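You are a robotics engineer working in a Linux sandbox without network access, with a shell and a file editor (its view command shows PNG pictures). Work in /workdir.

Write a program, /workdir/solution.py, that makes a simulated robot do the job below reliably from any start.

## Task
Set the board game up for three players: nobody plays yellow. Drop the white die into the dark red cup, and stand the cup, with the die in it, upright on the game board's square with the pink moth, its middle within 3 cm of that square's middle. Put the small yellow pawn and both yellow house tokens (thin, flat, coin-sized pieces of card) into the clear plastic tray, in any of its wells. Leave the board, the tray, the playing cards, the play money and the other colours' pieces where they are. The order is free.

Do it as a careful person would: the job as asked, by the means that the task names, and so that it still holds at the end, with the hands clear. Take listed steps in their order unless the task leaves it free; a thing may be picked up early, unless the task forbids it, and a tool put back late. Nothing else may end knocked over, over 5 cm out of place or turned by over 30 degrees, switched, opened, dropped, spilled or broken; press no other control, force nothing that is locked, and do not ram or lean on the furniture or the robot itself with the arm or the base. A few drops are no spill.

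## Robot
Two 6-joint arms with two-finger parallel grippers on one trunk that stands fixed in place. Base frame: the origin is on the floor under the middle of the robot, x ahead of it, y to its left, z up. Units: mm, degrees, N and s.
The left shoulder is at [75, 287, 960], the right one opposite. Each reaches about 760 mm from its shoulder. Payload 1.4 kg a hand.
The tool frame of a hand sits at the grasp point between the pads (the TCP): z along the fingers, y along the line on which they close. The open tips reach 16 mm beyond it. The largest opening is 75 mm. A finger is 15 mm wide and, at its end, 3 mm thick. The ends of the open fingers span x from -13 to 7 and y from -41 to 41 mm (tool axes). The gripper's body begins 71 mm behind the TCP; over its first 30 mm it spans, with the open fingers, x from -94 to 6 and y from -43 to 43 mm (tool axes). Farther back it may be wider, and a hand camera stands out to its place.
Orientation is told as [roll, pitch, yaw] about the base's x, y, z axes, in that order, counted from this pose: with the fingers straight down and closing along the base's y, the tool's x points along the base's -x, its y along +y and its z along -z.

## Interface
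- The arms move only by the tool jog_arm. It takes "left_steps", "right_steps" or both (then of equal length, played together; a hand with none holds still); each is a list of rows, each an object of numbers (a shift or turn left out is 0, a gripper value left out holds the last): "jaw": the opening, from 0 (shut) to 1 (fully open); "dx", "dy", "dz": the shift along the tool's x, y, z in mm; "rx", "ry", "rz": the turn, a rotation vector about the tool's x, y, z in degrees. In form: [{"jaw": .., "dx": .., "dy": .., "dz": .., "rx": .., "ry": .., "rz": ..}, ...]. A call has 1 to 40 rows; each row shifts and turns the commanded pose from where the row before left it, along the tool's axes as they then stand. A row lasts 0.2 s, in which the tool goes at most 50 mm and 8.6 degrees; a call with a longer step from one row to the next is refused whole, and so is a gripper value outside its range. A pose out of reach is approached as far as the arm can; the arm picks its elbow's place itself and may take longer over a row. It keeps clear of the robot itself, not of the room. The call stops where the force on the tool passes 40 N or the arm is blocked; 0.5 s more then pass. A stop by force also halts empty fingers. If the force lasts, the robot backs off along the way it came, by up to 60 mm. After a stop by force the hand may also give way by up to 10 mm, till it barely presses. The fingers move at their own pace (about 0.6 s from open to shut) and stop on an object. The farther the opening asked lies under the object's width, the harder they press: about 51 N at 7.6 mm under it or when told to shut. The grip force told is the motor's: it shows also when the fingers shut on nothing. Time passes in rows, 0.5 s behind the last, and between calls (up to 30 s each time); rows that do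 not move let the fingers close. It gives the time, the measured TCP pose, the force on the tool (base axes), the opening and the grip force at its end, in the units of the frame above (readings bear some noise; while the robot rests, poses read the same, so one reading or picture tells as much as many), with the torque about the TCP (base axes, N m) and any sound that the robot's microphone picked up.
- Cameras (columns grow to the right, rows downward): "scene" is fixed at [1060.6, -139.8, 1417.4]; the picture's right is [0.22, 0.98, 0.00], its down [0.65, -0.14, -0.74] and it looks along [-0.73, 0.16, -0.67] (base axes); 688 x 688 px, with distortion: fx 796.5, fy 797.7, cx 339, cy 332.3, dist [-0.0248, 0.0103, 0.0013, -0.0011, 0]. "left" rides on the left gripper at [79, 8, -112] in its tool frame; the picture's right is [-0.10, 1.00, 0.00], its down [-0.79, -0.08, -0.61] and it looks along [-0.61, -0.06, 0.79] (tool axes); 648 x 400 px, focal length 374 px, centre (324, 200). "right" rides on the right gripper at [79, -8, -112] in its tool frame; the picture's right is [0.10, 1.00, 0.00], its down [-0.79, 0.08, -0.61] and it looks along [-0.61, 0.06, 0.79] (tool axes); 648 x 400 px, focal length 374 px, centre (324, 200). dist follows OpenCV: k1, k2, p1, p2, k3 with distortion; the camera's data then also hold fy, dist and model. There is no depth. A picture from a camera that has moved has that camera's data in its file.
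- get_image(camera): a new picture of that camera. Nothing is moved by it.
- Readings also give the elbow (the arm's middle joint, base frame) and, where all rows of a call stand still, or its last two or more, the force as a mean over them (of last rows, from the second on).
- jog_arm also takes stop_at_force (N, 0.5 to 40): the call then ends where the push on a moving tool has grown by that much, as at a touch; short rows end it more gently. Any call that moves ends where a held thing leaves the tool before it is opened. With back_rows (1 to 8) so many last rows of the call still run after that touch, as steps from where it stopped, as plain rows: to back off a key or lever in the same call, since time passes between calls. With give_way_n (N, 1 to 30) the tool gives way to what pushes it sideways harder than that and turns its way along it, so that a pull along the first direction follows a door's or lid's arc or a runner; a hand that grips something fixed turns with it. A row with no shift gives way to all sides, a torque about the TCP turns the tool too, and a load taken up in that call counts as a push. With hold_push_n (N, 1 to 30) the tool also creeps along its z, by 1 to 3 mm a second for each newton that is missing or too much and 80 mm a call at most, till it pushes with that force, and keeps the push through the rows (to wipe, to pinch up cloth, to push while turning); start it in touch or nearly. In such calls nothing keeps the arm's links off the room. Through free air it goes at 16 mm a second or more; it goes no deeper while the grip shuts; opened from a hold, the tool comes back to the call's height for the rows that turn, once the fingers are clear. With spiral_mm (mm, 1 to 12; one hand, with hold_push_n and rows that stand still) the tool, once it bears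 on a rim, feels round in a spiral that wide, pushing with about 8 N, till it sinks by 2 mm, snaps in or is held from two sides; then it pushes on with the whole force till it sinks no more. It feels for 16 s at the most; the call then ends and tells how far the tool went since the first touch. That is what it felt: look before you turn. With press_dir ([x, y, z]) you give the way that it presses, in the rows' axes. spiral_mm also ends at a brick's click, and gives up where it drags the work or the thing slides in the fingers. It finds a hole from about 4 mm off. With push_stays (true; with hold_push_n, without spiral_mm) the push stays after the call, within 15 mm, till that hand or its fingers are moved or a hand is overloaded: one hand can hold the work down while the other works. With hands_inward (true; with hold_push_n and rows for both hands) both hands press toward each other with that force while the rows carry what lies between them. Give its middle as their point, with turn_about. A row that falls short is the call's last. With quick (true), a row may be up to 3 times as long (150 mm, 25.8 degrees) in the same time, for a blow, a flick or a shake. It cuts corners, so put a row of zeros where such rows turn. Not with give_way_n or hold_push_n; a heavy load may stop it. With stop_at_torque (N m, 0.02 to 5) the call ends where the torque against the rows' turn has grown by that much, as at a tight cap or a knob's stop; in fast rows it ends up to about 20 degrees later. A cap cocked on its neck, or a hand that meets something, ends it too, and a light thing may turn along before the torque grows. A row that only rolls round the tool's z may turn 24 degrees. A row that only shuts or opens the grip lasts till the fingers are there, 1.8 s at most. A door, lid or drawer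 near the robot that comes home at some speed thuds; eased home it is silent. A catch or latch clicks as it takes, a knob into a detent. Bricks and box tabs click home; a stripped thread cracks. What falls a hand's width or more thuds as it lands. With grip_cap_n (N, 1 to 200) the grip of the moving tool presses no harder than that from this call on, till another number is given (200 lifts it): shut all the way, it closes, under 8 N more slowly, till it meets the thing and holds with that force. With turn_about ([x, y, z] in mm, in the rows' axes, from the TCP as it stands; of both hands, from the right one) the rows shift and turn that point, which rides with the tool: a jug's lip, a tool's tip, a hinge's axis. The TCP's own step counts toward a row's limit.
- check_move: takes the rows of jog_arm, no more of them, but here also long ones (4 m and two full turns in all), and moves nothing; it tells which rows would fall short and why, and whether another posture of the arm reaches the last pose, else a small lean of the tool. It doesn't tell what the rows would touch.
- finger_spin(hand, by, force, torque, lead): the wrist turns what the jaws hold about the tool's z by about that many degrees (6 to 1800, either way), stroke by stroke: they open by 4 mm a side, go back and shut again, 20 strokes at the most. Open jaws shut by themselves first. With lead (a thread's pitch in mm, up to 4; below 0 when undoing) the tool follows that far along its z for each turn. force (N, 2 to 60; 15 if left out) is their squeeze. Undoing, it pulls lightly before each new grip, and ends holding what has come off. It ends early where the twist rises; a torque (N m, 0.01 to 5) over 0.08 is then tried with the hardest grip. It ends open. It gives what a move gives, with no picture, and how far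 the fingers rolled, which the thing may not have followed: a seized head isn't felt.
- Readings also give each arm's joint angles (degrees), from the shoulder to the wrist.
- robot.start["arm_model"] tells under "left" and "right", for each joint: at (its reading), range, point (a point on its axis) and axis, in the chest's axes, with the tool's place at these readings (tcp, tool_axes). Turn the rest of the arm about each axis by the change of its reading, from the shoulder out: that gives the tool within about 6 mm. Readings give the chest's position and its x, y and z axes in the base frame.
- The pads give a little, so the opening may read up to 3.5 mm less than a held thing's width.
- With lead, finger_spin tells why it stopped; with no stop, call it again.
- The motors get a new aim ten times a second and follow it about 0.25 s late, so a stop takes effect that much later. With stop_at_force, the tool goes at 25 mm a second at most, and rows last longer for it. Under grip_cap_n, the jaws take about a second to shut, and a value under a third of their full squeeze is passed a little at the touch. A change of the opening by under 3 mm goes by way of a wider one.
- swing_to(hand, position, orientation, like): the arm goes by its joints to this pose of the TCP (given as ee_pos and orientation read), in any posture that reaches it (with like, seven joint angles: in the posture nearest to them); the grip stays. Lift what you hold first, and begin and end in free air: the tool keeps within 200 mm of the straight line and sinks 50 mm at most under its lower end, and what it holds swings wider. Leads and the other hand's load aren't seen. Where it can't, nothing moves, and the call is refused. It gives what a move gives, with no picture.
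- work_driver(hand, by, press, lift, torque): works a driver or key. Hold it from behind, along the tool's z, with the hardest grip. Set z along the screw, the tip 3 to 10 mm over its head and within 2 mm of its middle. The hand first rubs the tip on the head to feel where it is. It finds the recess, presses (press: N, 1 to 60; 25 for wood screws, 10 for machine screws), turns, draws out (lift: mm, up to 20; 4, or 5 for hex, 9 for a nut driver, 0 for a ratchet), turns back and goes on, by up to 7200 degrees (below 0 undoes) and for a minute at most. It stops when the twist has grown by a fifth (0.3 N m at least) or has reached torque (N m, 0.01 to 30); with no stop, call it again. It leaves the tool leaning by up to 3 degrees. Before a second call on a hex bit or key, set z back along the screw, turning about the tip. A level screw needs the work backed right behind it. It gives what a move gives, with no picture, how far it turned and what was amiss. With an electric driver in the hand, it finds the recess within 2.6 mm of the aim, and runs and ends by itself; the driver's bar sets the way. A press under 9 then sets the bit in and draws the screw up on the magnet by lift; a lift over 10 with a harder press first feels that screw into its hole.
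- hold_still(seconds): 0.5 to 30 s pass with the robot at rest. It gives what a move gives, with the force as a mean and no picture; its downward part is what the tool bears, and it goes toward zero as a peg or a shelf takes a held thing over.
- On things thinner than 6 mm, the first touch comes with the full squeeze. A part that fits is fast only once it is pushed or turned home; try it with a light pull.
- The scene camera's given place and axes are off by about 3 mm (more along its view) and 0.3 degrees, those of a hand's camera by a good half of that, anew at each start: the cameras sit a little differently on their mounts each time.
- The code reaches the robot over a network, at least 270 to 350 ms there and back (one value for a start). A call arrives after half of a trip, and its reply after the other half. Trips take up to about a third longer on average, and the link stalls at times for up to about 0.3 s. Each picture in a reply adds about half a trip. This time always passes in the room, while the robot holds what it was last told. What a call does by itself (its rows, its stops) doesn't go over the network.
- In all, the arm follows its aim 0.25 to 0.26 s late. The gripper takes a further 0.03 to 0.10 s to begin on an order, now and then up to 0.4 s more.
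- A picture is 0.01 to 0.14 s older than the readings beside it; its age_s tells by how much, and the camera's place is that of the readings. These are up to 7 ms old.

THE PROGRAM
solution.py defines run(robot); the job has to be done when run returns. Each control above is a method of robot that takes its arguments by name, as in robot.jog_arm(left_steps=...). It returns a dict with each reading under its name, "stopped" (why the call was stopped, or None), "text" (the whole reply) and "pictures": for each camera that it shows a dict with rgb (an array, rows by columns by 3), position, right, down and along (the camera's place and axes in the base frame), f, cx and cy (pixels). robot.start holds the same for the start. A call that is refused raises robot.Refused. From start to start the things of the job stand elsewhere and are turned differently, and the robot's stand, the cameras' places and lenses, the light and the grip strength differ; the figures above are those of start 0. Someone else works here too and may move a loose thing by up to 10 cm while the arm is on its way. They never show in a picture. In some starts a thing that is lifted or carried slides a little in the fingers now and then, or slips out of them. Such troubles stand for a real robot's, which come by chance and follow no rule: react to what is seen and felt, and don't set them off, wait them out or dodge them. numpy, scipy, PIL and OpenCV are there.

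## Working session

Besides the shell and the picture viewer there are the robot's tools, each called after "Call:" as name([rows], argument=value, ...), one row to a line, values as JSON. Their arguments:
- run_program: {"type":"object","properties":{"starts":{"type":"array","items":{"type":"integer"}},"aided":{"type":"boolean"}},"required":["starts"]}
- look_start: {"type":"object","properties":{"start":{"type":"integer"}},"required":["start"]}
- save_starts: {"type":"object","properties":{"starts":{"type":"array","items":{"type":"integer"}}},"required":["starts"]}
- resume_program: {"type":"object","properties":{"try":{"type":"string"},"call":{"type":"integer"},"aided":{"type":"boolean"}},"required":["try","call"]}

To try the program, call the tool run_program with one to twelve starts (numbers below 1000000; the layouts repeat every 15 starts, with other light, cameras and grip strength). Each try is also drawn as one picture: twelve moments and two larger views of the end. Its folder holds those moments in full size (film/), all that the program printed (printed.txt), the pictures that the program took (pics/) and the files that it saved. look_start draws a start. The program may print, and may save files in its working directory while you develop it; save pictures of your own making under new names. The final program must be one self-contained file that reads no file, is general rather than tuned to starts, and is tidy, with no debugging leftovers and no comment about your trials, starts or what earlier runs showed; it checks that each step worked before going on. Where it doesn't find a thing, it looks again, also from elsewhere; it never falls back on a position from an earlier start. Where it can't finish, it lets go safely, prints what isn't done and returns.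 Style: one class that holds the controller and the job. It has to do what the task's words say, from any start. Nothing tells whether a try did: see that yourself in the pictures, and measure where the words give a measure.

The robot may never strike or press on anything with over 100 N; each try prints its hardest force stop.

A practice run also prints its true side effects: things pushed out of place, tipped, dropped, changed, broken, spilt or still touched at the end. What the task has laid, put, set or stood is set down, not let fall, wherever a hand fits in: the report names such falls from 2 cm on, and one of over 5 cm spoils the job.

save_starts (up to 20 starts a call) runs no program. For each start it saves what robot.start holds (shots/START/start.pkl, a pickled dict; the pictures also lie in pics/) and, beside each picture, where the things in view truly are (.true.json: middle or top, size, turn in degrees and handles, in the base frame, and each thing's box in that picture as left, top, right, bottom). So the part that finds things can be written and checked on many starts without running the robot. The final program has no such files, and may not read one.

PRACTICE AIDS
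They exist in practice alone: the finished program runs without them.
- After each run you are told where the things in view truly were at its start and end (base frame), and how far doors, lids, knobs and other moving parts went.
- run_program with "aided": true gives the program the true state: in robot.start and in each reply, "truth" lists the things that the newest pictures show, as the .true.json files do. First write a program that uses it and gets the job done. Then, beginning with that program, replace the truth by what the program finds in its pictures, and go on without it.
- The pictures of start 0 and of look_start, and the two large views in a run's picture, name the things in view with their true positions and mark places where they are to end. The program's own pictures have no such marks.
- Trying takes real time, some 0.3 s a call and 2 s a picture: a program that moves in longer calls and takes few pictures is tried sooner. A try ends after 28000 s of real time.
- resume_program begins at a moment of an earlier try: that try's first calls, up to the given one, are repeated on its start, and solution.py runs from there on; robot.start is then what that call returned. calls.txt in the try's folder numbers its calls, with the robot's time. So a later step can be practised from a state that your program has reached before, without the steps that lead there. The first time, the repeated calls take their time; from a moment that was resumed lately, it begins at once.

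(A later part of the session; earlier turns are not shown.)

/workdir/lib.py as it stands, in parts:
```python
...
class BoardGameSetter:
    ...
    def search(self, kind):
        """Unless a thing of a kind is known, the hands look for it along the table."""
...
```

View /workdir/v/m.png

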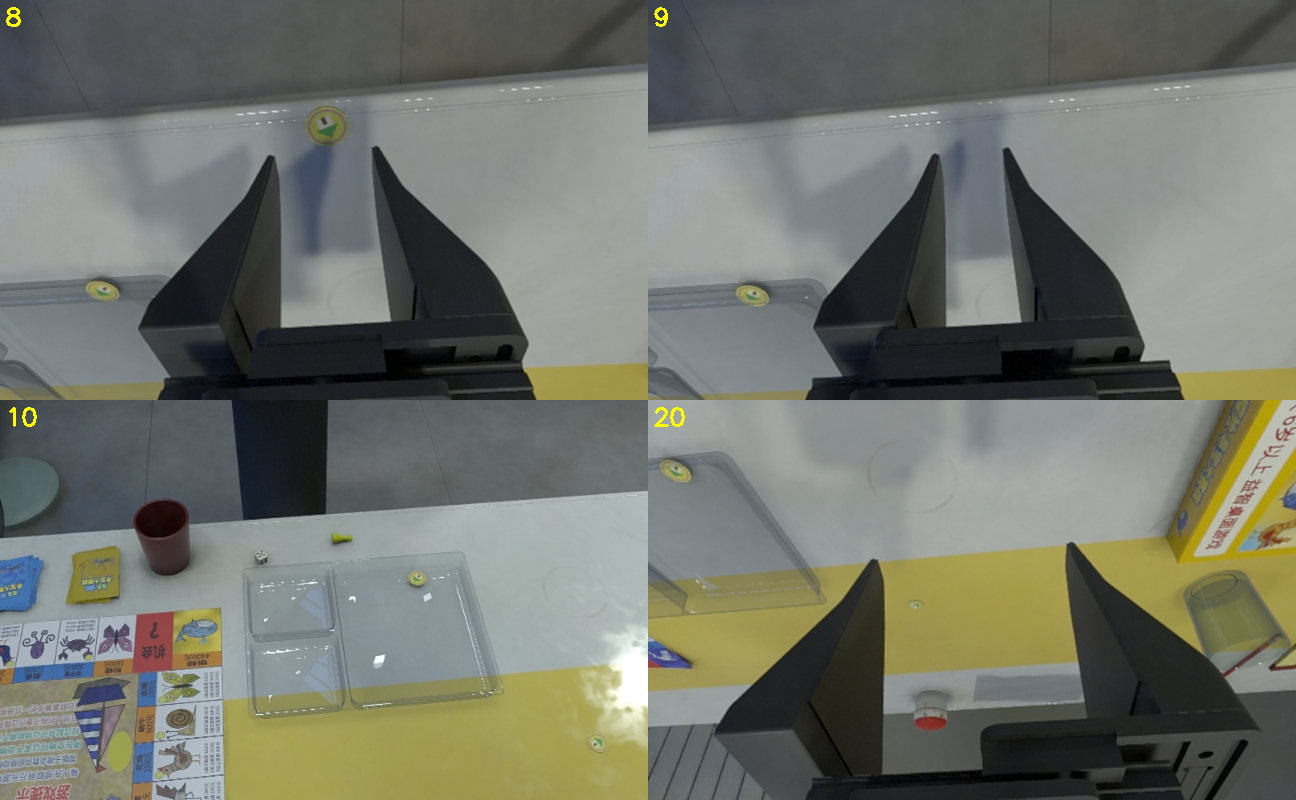

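```bash
cd /workdir; for r in 031_start128 034_start10; do echo == $r; grep -n -B12 -A8 "not in the fingers" runs/$r/dev.txt | cut -c1-230 | head -60; done; for f in exp[1-9].py; do echo "--- $f"; head -c 700 $f; done | cut -c1-200 | head -120
```

```text
== 031_start128
50-     token[592. 203.] s1.18   unseen: ['moth', 'tray', 'token', 'pawn', 'cup', 'token'] 1.8s
51-[15 scene t=162.9] 
52-     moth[ 543. -165.] s1.00 | tray[619. 165.]341 s0.76 | token[426. 337.] s0.66 | pawn[425. 106.]90 s0.89 | cup[ 539. -164.] s0.91 | token[592. 202.] s1.18   unseen: ['token'] 6.8s
53-== pick token
54-[16 left t=173.0] [405. 337. 887.  -0.   0.   0.]
55-     token[426. 336.] s1.13   unseen: ['moth', 'tray', 'pawn', 'cup', 'token', 'token'] 1.9s
56-[17 left t=178.9] [425. 336. 789.   0.  -0.  -0.]
57-     token[426. 336.] s1.42   unseen: ['moth', 'tray', 'pawn', 'cup', 'token', 'token'] 1.7s
58-  lower left [422.2 336.2 756.    0.    0.    0. ] miss [-2.  -0.  -0.7 -0.   0.5 -0. ] lag [ 1.5 -0.1  3.8 -0.  -0.6 -0. ] True
59-  touch [ 0.1 -0.3 -1.8  0.   0.  -0. ] lag 12.0
60-  seat [-0.11, -0.06] roll 0.2 pitch 0 yaw 0 F [2.9, 0.8, 5.2]
61-  grip left 38.4 -> 15.8 slide [0.5 0.4]
62:Setback: the token is not in the fingers.
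63-  grip left 15.8 -> 25.8 slide [-0.4 -0.1]
64-[18 scene t=206.7] 
65-     moth[ 543. -165.] s1.00 | tray[619. 164.]341 s0.76 | pawn[425. 105.]90 s0.89 | cup[ 539. -164.] s0.91 | token[591. 202.] s1.18 | token[453. 336.] s0.68   unseen: ['token'] 6.9s
66-== pick token
67-[19 left t=217.1] [433. 337. 888.   0.  -0.   0.]
68-     token[453. 336.] s1.09   unseen: ['moth', 'tray', 'pawn', 'cup', 'token', 'token'] 1.8s
69-[20 left t=222.8] [452. 337. 791.   0.  -1.   0.]
70-     token[453. 336.] s1.41   unseen: ['moth', 'tray', 'pawn', 'cup', 'token', 'token'] 1.9s
== 034_start10
30-     cup[432. -77.] s0.94 e[-0.4 -9.3] | moth[ 547. -173.] s1.00 e[ 2. -4.] | tray[604.  88.]3 s0.66 e[ 3.1 -6. ] | pawn[424.  96.]89 s0.82 e[-0.7 -7.2] | token[518. 158.] s0.83 e[-0.7 -5.5]   unseen: [] 5.6s
31-[9 left t=82.6] [379.  13. 928.   2.   2.   0.]
32-     cup[429. -78.] s0.93 e[-3.  -9.6] | pawn[421.  96.]90 s0.83 e[-3.7 -7.1] | token[407. 139.] s0.81 e[-3.5 -7.8] | die[428.  16.]45 s0.89 e[-3.  -8.1]   unseen: ['moth', 'tray', 'token'] 2.7s
33-== pick token
34-[10 left t=88.5] [391. 150. 884.  -0.   0. -45.]
35-     pawn[422.  96.]90 s0.85 e[-2.9 -7.1] | token[516. 158.] s0.70 e[-2.8 -5.2] | token[407. 140.] s0.91 e[-2.8 -6.8]   unseen: ['cup', 'moth', 'tray', 'die'] 2.0s
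36-[11 left t=94.8] [408. 141. 791.  -0.  -1. -45.]
37-     token[517. 158.] s0.81 e[-2.4 -5.4] | token[408. 140.] s1.17 e[-2.4 -7. ]   unseen: ['cup', 'moth', 'tray', 'pawn', 'die'] 2.5s
38-  lower left [404.8 142.9 756.    0.    0.  -45. ] miss [-1.5  1.2 -0.7  0.   0.4  0.1] lag [ 1.  -1.5  4.7  0.  -0.4 -0.1] True
39-  touch [ 0.3  0.  -0.8 -0.  -0.   0.1] lag 13.9
40-  seat [-0.09, 0.13] roll -0.3 pitch 0 yaw -45 F [1.6, -1.3, 5.3]
41-  grip left 38.7 -> 16.4 slide [ 1.  -0.8]
42:Setback: the token is not in the fingers.
43-  grip left 15.6 -> 25.4 slide [0.1 0.5]
44-[12 left t=118.9] [403. 144. 793.  -1.   2. -45.]
45-     token[517. 158.] s0.80 e[-2.2 -5.3]   unseen: ['cup', 'moth', 'tray', 'pawn', 'die'] 2.7s
46-[13 scene t=129.0] 
47-     cup[429. -77.] s0.93 e[-2.6 -9. ] | moth[ 544. -174.] s1.00 e[-1.1 -4.8] | tray[601.  88.]4 s0.66 e[ 0.4 -6.1] | pawn[422.  96.]90 s0.85 e[-2.6 -7. ] | token[517. 158.] s0.80 e[-2.3 -5.2] | token[471.  82.] s0.67 e[-2.5 -6
48-== pick token
49-[14 left t=137.6] [455.  85. 888.   1.   2.   1.]
50-     token[516. 157.] s0.72 e[-2.8 -5.6] | token[471.  82.] s0.92 e[-3.3 -7.2]   unseen: ['cup', 'moth', 'tray', 'pawn'] 1.9s
--- exp1.py


class X(Dbg):
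    def look(s,camera,kinds=None): BoardGameSetter.look(s,camera,kinds)
    def shoot(s,camera):
        import io,contextlib
        with contextlib.redirect_stdout(io.StringIO()): return Dbg.shoot(s,camera)
    def lower(s,*a): return BoardGameSetter.lower(s,*a)
    def grip(s,*a,**k): return BoardGameSetter.grip(s,*a,**k)
    def trial(s,h,pose,over,press,force,hold_force,opening):
        s.lower(h,pose,over,press); z=s.true_pose(h)[2]
        W=[]
        try:
            s.grip(h,0,grip_cap_n=force); W.append((s.opening(h),s.reading[h+'_grasp_force']))
            at=s.true_pose(h)
            s.go(h,raised(at,12+SAG),stride=8,grip_cap_n=hold_force); W.append((s.opening--- exp2.py


import io,contextlib,itertools
class X(Dbg):
    def look(s,camera,kinds=None): BoardGameSetter.look(s,camera,kinds)
    def shoot(s,camera):
        with contextlib.redirect_stdout(io.StringIO()): return Dbg.shoot(s,camera)
    def lower(s,*a): return BoardGameSetter.lower(s,*a)
    def grip(s,*a,**k): return BoardGameSetter.grip(s,*a,**k)
    def touch_down(s,*a): return BoardGameSetter.touch_down(s,*a)
    def ft(s,h):
        A=tool_axes(s.read_pose(h)); return f"F{np.round(A.T@s.reading[h+'_wrist_force'],0)} T{(A.T@s.reading[h+'_wrist_torque'])[0]:.2f}"
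    def trial(s,h,pose,press,force,home):
        s.lower(h,pose,13); s.touch_down(h); c0=s.command[h]
        if press: s.jog(h,[pre--- exp3.py


import io,contextlib,itertools
class X(Dbg):
    def look(s,camera,kinds=None): BoardGameSetter.look(s,camera,kinds)
    def shoot(s,camera):
        with contextlib.redirect_stdout(io.StringIO()): return Dbg.shoot(s,camera)
    def lower(s,*a): return BoardGameSetter.lower(s,*a)
    def grip(s,*a,**k): return BoardGameSetter.grip(s,*a,**k)
    def touch_down(s,*a): return BoardGameSetter.touch_down(s,*a)
    def ft(s,h):
        A=tool_axes(s.read_pose(h)); return np.round(A.T@s.reading[h+'_wrist_force'],0), np.round(A.T@s.reading[h+'_wrist_torque'],2)
def run(robot):
    np.set_printoptions(precision=2)
    s=X(robot); h='left'
    for k in HANDS: s.park(k)
    s.look('scene')
    try:
 --- exp4.py

import json,io,contextlib
class X(BoardGameSetter):
    def tok(s,near,cam=None):
        r=s.robot.get_image(camera=cam) if cam else s.reading
        T=r.get('truth'); T=T['things'] if isinstance(T,dict) else T or []
        T=[t for t in T if t['name']=='yellow house token']
        if not T: return None
        t=min(T,key=lambda t:distance(t['centre'],near)); return list(t['centre'])+[t['tilt']]
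VARIANTS=[(15,15,20),(15,25,20),(15,20,12),(15,15,26)]
def run(robot):
    s=X(robot); h='left'; out=open('exp.txt','w')
    rng=np.random.default_rng(int(abs(np.sum(robot.start['left_ee_pos']))*100))
    for k in HANDS: s.park(k)
    s.look('scene',['cup','moth','tray','token','pawn'])
    for--- exp5.py

import json
class X(BoardGameSetter):
    def tok(s,near,cam=None):
        r=s.robot.get_image(camera=cam) if cam else s.reading
        T=r.get('truth'); T=T['things'] if isinstance(T,dict) else T or []
        T=[t for t in T if t['name']=='yellow house token']
        if not T: return np.array([0,0,0,0.])
        t=min(T,key=lambda t:distance(t['centre'],near)); return np.array(list(t['centre'])+[t['tilt']])
def run(robot):
    s=X(robot); h='left'; out=open('exp.txt','w')
    for k in HANDS: s.park(k)
    s.look('scene',['cup','moth','tray','token','pawn'])
    for n in range(12):
        line=''
        try:
            if not s.every('token') or n==6 or n and not s.loose('token'):
  --- exp6.py

import json
class X(BoardGameSetter):
    def tok(s,near,cam=None):
        r=s.robot.get_image(camera=cam) if cam else s.reading
        T=r.get('truth'); T=T['things'] if isinstance(T,dict) else T or []
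        T=[t for t in T if t['name']=='yellow house token']
        if not T: return np.array([0,0,0,0.])
        t=min(T,key=lambda t:distance(t['centre'],near)); return np.array(list(t['centre'])+[t['tilt']])
def run(robot):
    s=X(robot); h='left'; out=open('exp.txt','w')
    for k in HANDS: s.park(k)
    s.look('scene',['cup','moth','tray','token','pawn'])
    home=[s.place_of(t)+[8,0] for t in sorted(s.loose('token'),key=lambda t:-s.place_of(t)[1])]
    for n in range(18):
        li--- exp7.py

def _only_peek(s):
    for hand in HANDS: s.park(hand)
    s.look("scene"); s.search("cup")
    print('EMPTY', s.peek_into_cup()); s.withdraw()
Dbg.set_up=_only_peek
--- exp8.py

def _parks(s):
    for x,y,z,yaw in ((240,300,1000,0),(200,330,1000,60),(175,350,1000,75),(190,300,1000,0)):
        for hand,sg in (('left',1),('right',-1)):
            PARK[hand]=np.array([x,sg*y,z,0,0,sg*yaw],float)
            try:
                s.park(hand); print(hand,PARK[hand],s.read_pose(hand),s.reading[hand+'_joint angles'],s.reading[hand+'_elbow'],s.reading['stopped'])
            except s.robot.Refused as e: print(hand,'refused',e)
        s.shoot('scene')
Dbg.set_up=_parks
--- exp9.py
```

```bash
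cd /workdir; python - <<'E'
import re,glob
for d in sorted(sum((glob.glob(f'runs/{r}_*') for r in ('027','029','031','032','034')),[])):
    try: T=open(d+'/dev.txt').read()
    except: continue
    for part in T.split('== pick ')[1:]:
        if not part.startswith('token'): continue
        m=re.search(r'lower \w+ \[(.*?)\] miss \[(.*?)\] lag \[(.*?)\].*\n\s+touch \[(.*?)\] lag (\S+)\n\s+seat (\[.*?\]) roll (\S+) pitch (\S+) yaw (\S+) F (.*)\n\s+grip \w+ \S+ -> (\S+) slide \[(.*?)\]',part)
        if not m: continue
        f=lambda s:[float(x) for x in s.split()]
        print(d[5:], 'xy',f(m[1])[:2],'miss',f(m[2])[:2],'t',f(m[4])[:2],m[6],'r',m[7],'p',m[8],'y',m[9],'w',m[11],'sl',f(m[12]),'<<<<' if float(m[11])<17.8 else '')
E
```

```text
027_start102 xy [385.9, 295.4] miss [2.9, -0.4] t [0.6, 0.0] [0.23, 0.01, -0.13] r 0.0 p -1 y 0 w 19.4 sl [-0.1, 0.9] 
027_start102 xy [383.5, 150.3] miss [-1.2, 1.4] t [0.3, -0.5] [0.33, 0.06, -0.09] r -0.3 p 0 y 0 w 19.6 sl [0.0, 1.1] 
027_start106 xy [405.4, 146.1] miss [-3.1, 1.1] t [0.1, 0.0] [0.15, -0.21, -0.21, -0.12] r -0.2 p 1 y 0 w 19.4 sl [0.3, 0.5] 
027_start106 xy [411.2, 302.7] miss [-0.5, 0.6] t [0.1, -0.4] [0.06, -0.0] r 0.0 p 0 y 0 w 19.4 sl [0.1, 0.2] 
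027_start107 xy [370.8, 177.2] miss [-1.0, 0.9] t [0.2, 0.1] [0.09, -0.06] r -0.0 p 1 y 0 w 19.3 sl [0.3, 0.3] 
027_start107 xy [373.7, 273.9] miss [0.9, -0.9] t [0.5, 0.2] [0.23, -0.1, -0.17] r -0.2 p 0 y 0 w 19.1 sl [-1.2, 0.2] 
027_start108 xy [401.4, 183.7] miss [-0.5, -0.3] t [0.2, 0.1] [0.2, -0.19, -0.14, -0.16] r 0.0 p 0 y 0 w 19.6 sl [0.2, 0.6] 
027_start108 xy [395.8, 362.9] miss [1.7, 0.2] t [-0.1, 0.8] [-0.19, 0.1, 0.16] r 0.4 p 0 y 0 w 19.4 sl [-0.4, -1.7] 
027_start108 xy [425.6, 173.2] miss [0.3, -0.3] t [1.1, -0.1] [-0.15, 0.24, 0.08, -0.08] r 0.0 p 0 y 0 w 19.0 sl [0.3, 0.1] 
027_start108 xy [451.4, 150.6] miss [0.3, -0.1] t [0.0, 0.0] [0.35, -0.07, -0.23] r 0.2 p -32 y 0 w 19.0 sl [1.6, 0.0] 
027_start109 xy [447.7, 182.8] miss [-1.4, 0.5] t [0.5, 0.1] [0.08, 0.05] r 0.1 p 0 y 0 w 19.6 sl [-0.4, 0.3] 
027_start109 xy [482.6, 224.9] miss [-3.4, 0.4] t [0.7, 0.6] [0.0, -0.05] r 0.1 p 1 y 0 w 19.6 sl [0.2, 0.2] 
027_start110 xy [368.5, 188.1] miss [0.5, 0.1] t [-0.2, -0.1] [0.08, -0.16] r 0.2 p 0 y 0 w 19.5 sl [-0.1, 0.2] 
027_start110 xy [404.8, 343.4] miss [-1.9, -0.3] t [-0.2, 0.5] [-0.23, 0.05, 0.19] r 0.6 p 0 y 0 w 19.3 sl [-0.1, 1.1] 
029_start111 xy [389.4, 77.0] miss [0.1, 0.1] t [-0.2, -0.1] [0.2, -0.04, -0.1] r -0.2 p 0 y 15 w 19.5 sl [-0.1, 0.8] 
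029_start111 xy [443.5, 357.3] miss [0.5, -0.1] t [0.2, 0.1] [-0.18, 0.03, 0.11] r 0.4 p 0 y 0 w 19.8 sl [-0.5, -0.5] 
029_start112 xy [462.2, 61.1] miss [-0.1, -0.7] t [0.4, -0.0] [-0.22, 0.09, 0.08] r 0.4 p 0 y 15 w 19.5 sl [0.1, -0.8] 
029_start112 xy [384.7, 428.4] miss [-0.2, 0.0] t [0.4, 0.1] [-0.32, -0.22, 0.14, 0.13, 0.07] r 1.0 p 0 y 0 w 19.4 sl [0.2, -1.0] 
029_start113 xy [501.5, 401.2] miss [0.2, -0.1] t [0.8, 0.2] [-0.05, -0.04] r -0.0 p 0 y -15 w 19.5 sl [-0.2, -0.4] 
029_start113 xy [424.0, 336.1] miss [2.2, -0.3] t [-0.2, 0.4] [-0.26, 0.05, 0.12] r 0.3 p 0 y 0 w 19.7 sl [0.1, 0.3] 
029_start114 xy [399.4, 215.1] miss [1.1, -0.5] t [0.2, -0.1] [-0.05, -0.14] r 0.1 p 0 y 0 w 19.5 sl [-0.1, 0.9] 
029_start114 xy [392.5, 338.4] miss [-1.7, -0.2] t [-0.4, 0.7] [-0.09, -0.09] r 0.0 p 1 y 0 w 19.9 sl [0.3, 0.1] 
029_start114 xy [456.3, 235.1] miss [1.7, -0.4] t [0.2, -0.0] [0.09, -0.06] r -0.0 p -6 y 0 w 19.3 sl [0.2, 0.3] 
029_start115 xy [406.9, 144.4] miss [-2.3, 0.7] t [0.1, 0.1] [-0.1, -0.08] r -0.2 p 1 y -45 w 19.2 sl [-0.1, 1.0] 
029_start115 xy [452.2, 396.2] miss [0.1, 0.7] t [0.1, -0.1] [-0.08, 0.15] r 0.2 p 0 y 0 w 19.6 sl [-0.3, -0.4] 
029_start116 xy [391.2, 48.1] miss [1.2, -0.3] t [0.1, -0.2] [0.26, -0.28, -0.13, -0.03] r -0.8 p 0 y 15 w 19.8 sl [-0.1, 1.4] 
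029_start116 xy [366.0, 441.5] miss [0.0, -0.3] t [0.4, 0.3] [-0.29, 0.13, 0.03, 0.13] r 0.1 p 0 y 0 w 19.8 sl [-0.3, -0.9] 
029_start117 xy [385.9, 296.8] miss [0.7, 0.7] t [0.2, 0.1] [0.32, 0.08, -0.13] r -0.2 p 0 y 0 w 19.5 sl [-0.3, 0.6] 
029_start117 xy [384.1, 150.5] miss [-0.3, -0.1] t [0.1, 0.3] [0.34, 0.17, -0.23, -0.21, -0.05] r -0.5 p 0 y 0 w 19.3 sl [0.1, 0.7] 
029_start118 xy [445.5, 312.6] miss [-0.1, 0.5] t [0.1, 0.1] [0.16, -0.03, -0.15] r -0.2 p 0 y 0 w 20.2 sl [0.6, 0.6] 
029_start118 xy [398.3, 296.9] miss [1.0, 0.1] t [0.1, 0.1] [0.19, -0.1, -0.2] r -0.2 p 0 y 0 w 19.8 sl [-0.7, 0.3] 
029_start119 xy [398.9, 312.7] miss [1.0, 0.3] t [0.1, 0.1] [-0.02, -0.01] r -0.1 p 0 y 0 w 19.5 sl [-0.9, 0.3] 
029_start119 xy [396.8, 239.1] miss [-0.2, 0.2] t [0.1, -0.4] [0.1, -0.08] r -0.3 p 0 y 0 w 19.4 sl [-0.1, 0.2] 
029_start120 xy [423.7, 118.8] miss [-2.5, 1.2] t [0.1, -0.1] [0.1, -0.07] r -0.0 p 1 y 0 w 19.5 sl [0.3, 0.1] 
029_start120 xy [405.5, 161.8] miss [-2.5, 0.2] t [0.6, 0.2] [0.05, -0.06] r -0.1 p 0 y 0 w 19.7 sl [0.7, -0.0] 
031_start121 xy [409.7, 312.5] miss [0.0, -0.0] t [0.3, 0.2] [-0.16, 0.07, 0.12] r 0.3 p 0 y 0 w 19.5 sl [0.1, 0.0] 
031_start121 xy [403.5, 146.6] miss [0.3, 0.0] t [0.2, -0.4] [0.11, -0.05] r -0.1 p 0 y 0 w 19.8 sl [0.2, -0.1] 
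031_start121 xy [444.8, 142.5] miss [0.2, -1.4] t [0.0, 0.1] [-0.18, -0.1, 0.22] r 0.3 p 0 y -120 w 19.4 sl [0.2, -1.6] 
031_start122 xy [370.8, 177.0] miss [-3.1, 1.4] t [0.2, 0.0] [0.24, -0.25, -0.19, -0.17] r 0.0 p 1 y 0 w 19.4 sl [0.1, 1.2] 
031_start122 xy [373.8, 274.0] miss [1.8, -0.7] t [0.4, -0.5] [0.03, -0.12] r 0.2 p 0 y 0 w 19.3 sl [-0.4, -0.1] 
031_start123 xy [399.5, 183.7] miss [0.9, -0.4] t [-0.1, -0.2] [0.1, -0.03] r 0.2 p 1 y 0 w 19.1 sl [0.9, -0.4] 
031_start123 xy [393.8, 362.5] miss [0.8, 0.8] t [0.3, -0.3] [0.14, -0.06, -0.02] r 0.0 p 0 y 0 w 19.5 sl [0.2, 0.1] 
031_start124 xy [445.3, 181.8] miss [0.8, -0.7] t [0.1, 0.2] [0.08, -0.1] r -0.1 p 0 y 0 w 19.5 sl [-1.1, 0.3] 
031_start124 xy [480.1, 224.0] miss [0.5, -0.3] t [-0.5, 0.2] [0.06, -0.03] r 0.1 p 0 y 0 w 19.5 sl [-0.0, 0.1] 
031_start125 xy [370.0, 186.5] miss [1.2, 0.7] t [0.3, -0.2] [0.17, -0.28, -0.28, -0.21] r -0.5 p 0 y 0 w 19.3 sl [-1.6, 0.9] 
031_start125 xy [406.3, 341.0] miss [-2.3, -0.2] t [0.3, -0.0] [-0.21, -0.04, 0.11] r 0.2 p 1 y 0 w 19.7 sl [0.4, -0.4] 
031_start126 xy [387.5, 75.8] miss [1.1, -0.9] t [0.0, 0.1] [-0.02, -0.12] r 0.2 p 0 y 15 w 19.4 sl [0.0, 0.0] 
031_start126 xy [441.1, 356.1] miss [-1.3, -0.2] t [0.1, -0.1] [-0.18, 0.09, 0.18] r 0.6 p 0 y 0 w 19.4 sl [-0.4, -0.6] 
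031_start127 xy [463.4, 62.0] miss [0.0, 0.1] t [0.8, -0.5] [-0.21, 0.08, 0.05] r 0.4 p 0 y 15 w 19.5 sl [0.1, 1.2] 
031_start127 xy [387.8, 428.8] miss [-2.2, -1.0] t [0.6, 0.1] [-0.24, -0.12, 0.1] r 0.9 p 0 y 0 w 19.3 sl [-0.0, -1.2] 
031_start128 xy [499.7, 400.9] miss [-2.3, -0.9] t [0.2, 0.1] [-0.09, -0.07] r 0.2 p 1 y 0 w 19.7 sl [0.6, 0.2] 
031_start128 xy [422.2, 336.2] miss [-2.0, -0.0] t [0.1, -0.3] [-0.11, -0.06] r 0.2 p 0 y 0 w 15.8 sl [0.5, 0.4] <<<<
031_start128 xy [449.1, 335.7] miss [0.3, -0.8] t [0.9, 0.1] [-0.16, 0.13, 0.16] r 0.5 p 0 y 0 w 19.3 sl [0.3, -0.7] 
031_start129 xy [396.5, 209.2] miss [-0.7, 0.4] t [0.3, -0.0] [-0.28, -0.13, -0.15] r 0.6 p 0 y 0 w 19.6 sl [0.3, 0.5] 
031_start129 xy [388.8, 330.5] miss [0.9, 0.4] t [0.0, 0.0] [-0.24, -0.13, -0.08] r 0.7 p 0 y 0 w 19.3 sl [-0.2, 0.0] 
031_start130 xy [408.8, 146.7] miss [-3.9, 2.7] t [0.0, -0.2] [-0.17, 0.2, 0.17, 0.19] r 0.1 p 1 y -45 w 19.4 sl [0.3, -0.3] 
031_start130 xy [452.9, 397.8] miss [-0.9, 0.4] t [0.2, -0.4] [-0.11, -0.05] r -0.1 p 0 y 0 w 19.2 sl [-0.5, 0.1] 
031_start131 xy [387.4, 49.8] miss [1.0, -0.4] t [0.6, -0.4] [0.22, -0.32, -0.24, -0.04] r -0.3 p 0 y 15 w 19.5 sl [-0.1, 1.8] 
031_start131 xy [363.3, 445.3] miss [0.1, 0.8] t [-0.4, -0.2] [-0.35, 0.11, 0.09] r 0.5 p 0 y 0 w 19.6 sl [0.0, -2.3] 
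031_start131 xy [413.7, 279.6] miss [2.3, -0.6] t [0.4, 0.5] [0.21, 0.01, -0.19] r -0.3 p 0 y 0 w 19.3 sl [0.3, 0.3] 
031_start132 xy [381.3, 145.6] miss [3.0, -0.3] t [0.5, -0.5] [0.32, -0.13, -0.1] r -0.3 p 0 y 0 w 19.1 sl [-0.9, 0.8] 
031_start132 xy [384.0, 290.3] miss [-0.5, -0.2] t [-0.1, -0.0] [0.08, -0.09] r -0.0 p 0 y 0 w 19.4 sl [-0.7, 0.1] 
032_start0 xy [437.4, 168.1] miss [-0.5, -0.2] t [0.4, -0.2] [0.11, -0.04] r -0.1 p 0 y 0 w 19.3 sl [0.6, 1.1] 
032_start0 xy [437.9, 124.8] miss [-1.5, 0.7] t [0.8, -0.8] [-0.01, -0.08] r -0.2 p 0 y 0 w 19.7 sl [0.3, 0.1] 
032_start3 xy [461.6, 202.7] miss [0.6, -0.1] t [-0.1, -0.2] [0.27, -0.17, -0.14, -0.16] r -0.2 p -24 y 0 w 15.5 sl [1.0, 0.4] <<<<
032_start3 xy [451.6, 163.2] miss [0.2, 0.3] t [0.1, 0.2] [0.09, -0.12] r 0.0 p -6 y 0 w 15.1 sl [0.5, 0.3] <<<<
032_start3 xy [456.4, 164.2] miss [-1.1, 1.9] t [0.3, -0.4] [0.23, -0.03, -0.18] r -0.3 p -18 y 0 w 19.4 sl [3.0, -0.8] 
032_start3 xy [448.0, 208.1] miss [-1.6, 1.1] t [0.3, 0.2] [-0.08, -0.15] r 0.1 p 0 y 0 w 19.7 sl [0.3, -0.1] 
032_start5 xy [472.8, 229.3] miss [-0.4, 0.9] t [1.1, -1.2] [-0.08, -0.1] r 0.1 p 0 y -15 w 20.0 sl [0.3, 0.1] 
032_start5 xy [464.6, 160.3] miss [-2.3, 0.5] t [0.3, -0.2] [0.06, 0.07] r 0.3 p 0 y -15 w 19.5 sl [0.3, -0.1] 
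032_start5 xy [466.0, 158.6] miss [-0.0, -0.2] t [-0.3, -1.2] [0.22, 0.23, 0.16, -0.42, -0.36, -0.2] r -1.4 p 0 y 75 w 19.6 sl [-0.1, -1.4] 
032_start9 xy [445.6, 297.7] miss [-0.8, 0.4] t [1.7, -0.7] [-0.06, -0.09] r 0.2 p 0 y 0 w 19.5 sl [-0.4, -0.0] 
032_start9 xy [450.3, 201.6] miss [1.5, -0.5] t [-0.3, -0.0] [-0.06, -0.06] r 0.3 p 0 y 0 w 19.3 sl [0.1, -0.1] 
034_start10 xy [451.2, 399.5] miss [-1.6, -0.2] t [1.8, 0.3] [-0.04, 0.01] r 0.2 p 0 y 0 w 19.7 sl [0.5, 0.1] 
034_start10 xy [404.8, 142.9] miss [-1.5, 1.2] t [0.3, 0.0] [-0.09, 0.13] r -0.3 p 0 y -45 w 16.4 sl [1.0, -0.8] <<<<
034_start10 xy [466.8, 81.7] miss [0.4, -0.5] t [0.7, -0.2] [-0.0, -0.04] r -0.3 p 0 y 0 w 19.2 sl [-0.3, 0.2] 
034_start12 xy [384.3, 147.1] miss [0.5, 1.0] t [0.3, -0.4] [0.01, -0.11] r 0.5 p 0 y 0 w 19.6 sl [0.0, -0.2] 
034_start12 xy [385.7, 290.3] miss [1.5, 0.6] t [0.1, -0.2] [0.21, -0.03, -0.14] r -0.2 p 0 y 0 w 15.2 sl [0.0, 0.6] <<<<
034_start3 xy [401.7, 179.2] miss [1.3, -0.5] t [-0.1, 0.1] [0.15, -0.11, -0.2] r -0.4 p 0 y 0 w 19.4 sl [-0.5, 0.1] 
034_start3 xy [412.5, 158.3] miss [1.3, -0.3] t [0.2, -0.2] [-0.0, -0.05] r -0.1 p 0 y 0 w 19.5 sl [-0.4, 0.7] 
034_start3 xy [395.7, 357.9] miss [-3.4, -0.7] t [0.3, -0.5] [-0.28, -0.02, 0.19] r 0.3 p 1 y 0 w 19.3 sl [0.7, -1.0] 
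034_start7 xy [467.7, 63.1] miss [-2.4, 0.6] t [0.1, 0.0] [-0.2, -0.13, -0.1] r -0.4 p 0 y -105 w 19.4 sl [-0.1, 1.3] 
034_start7 xy [386.4, 426.7] miss [-0.5, -0.3] t [0.1, 0.5] [-0.32, 0.1, 0.16] r 0.1 p 0 y 0 w 19.6 sl [-1.8, -1.8] 
```

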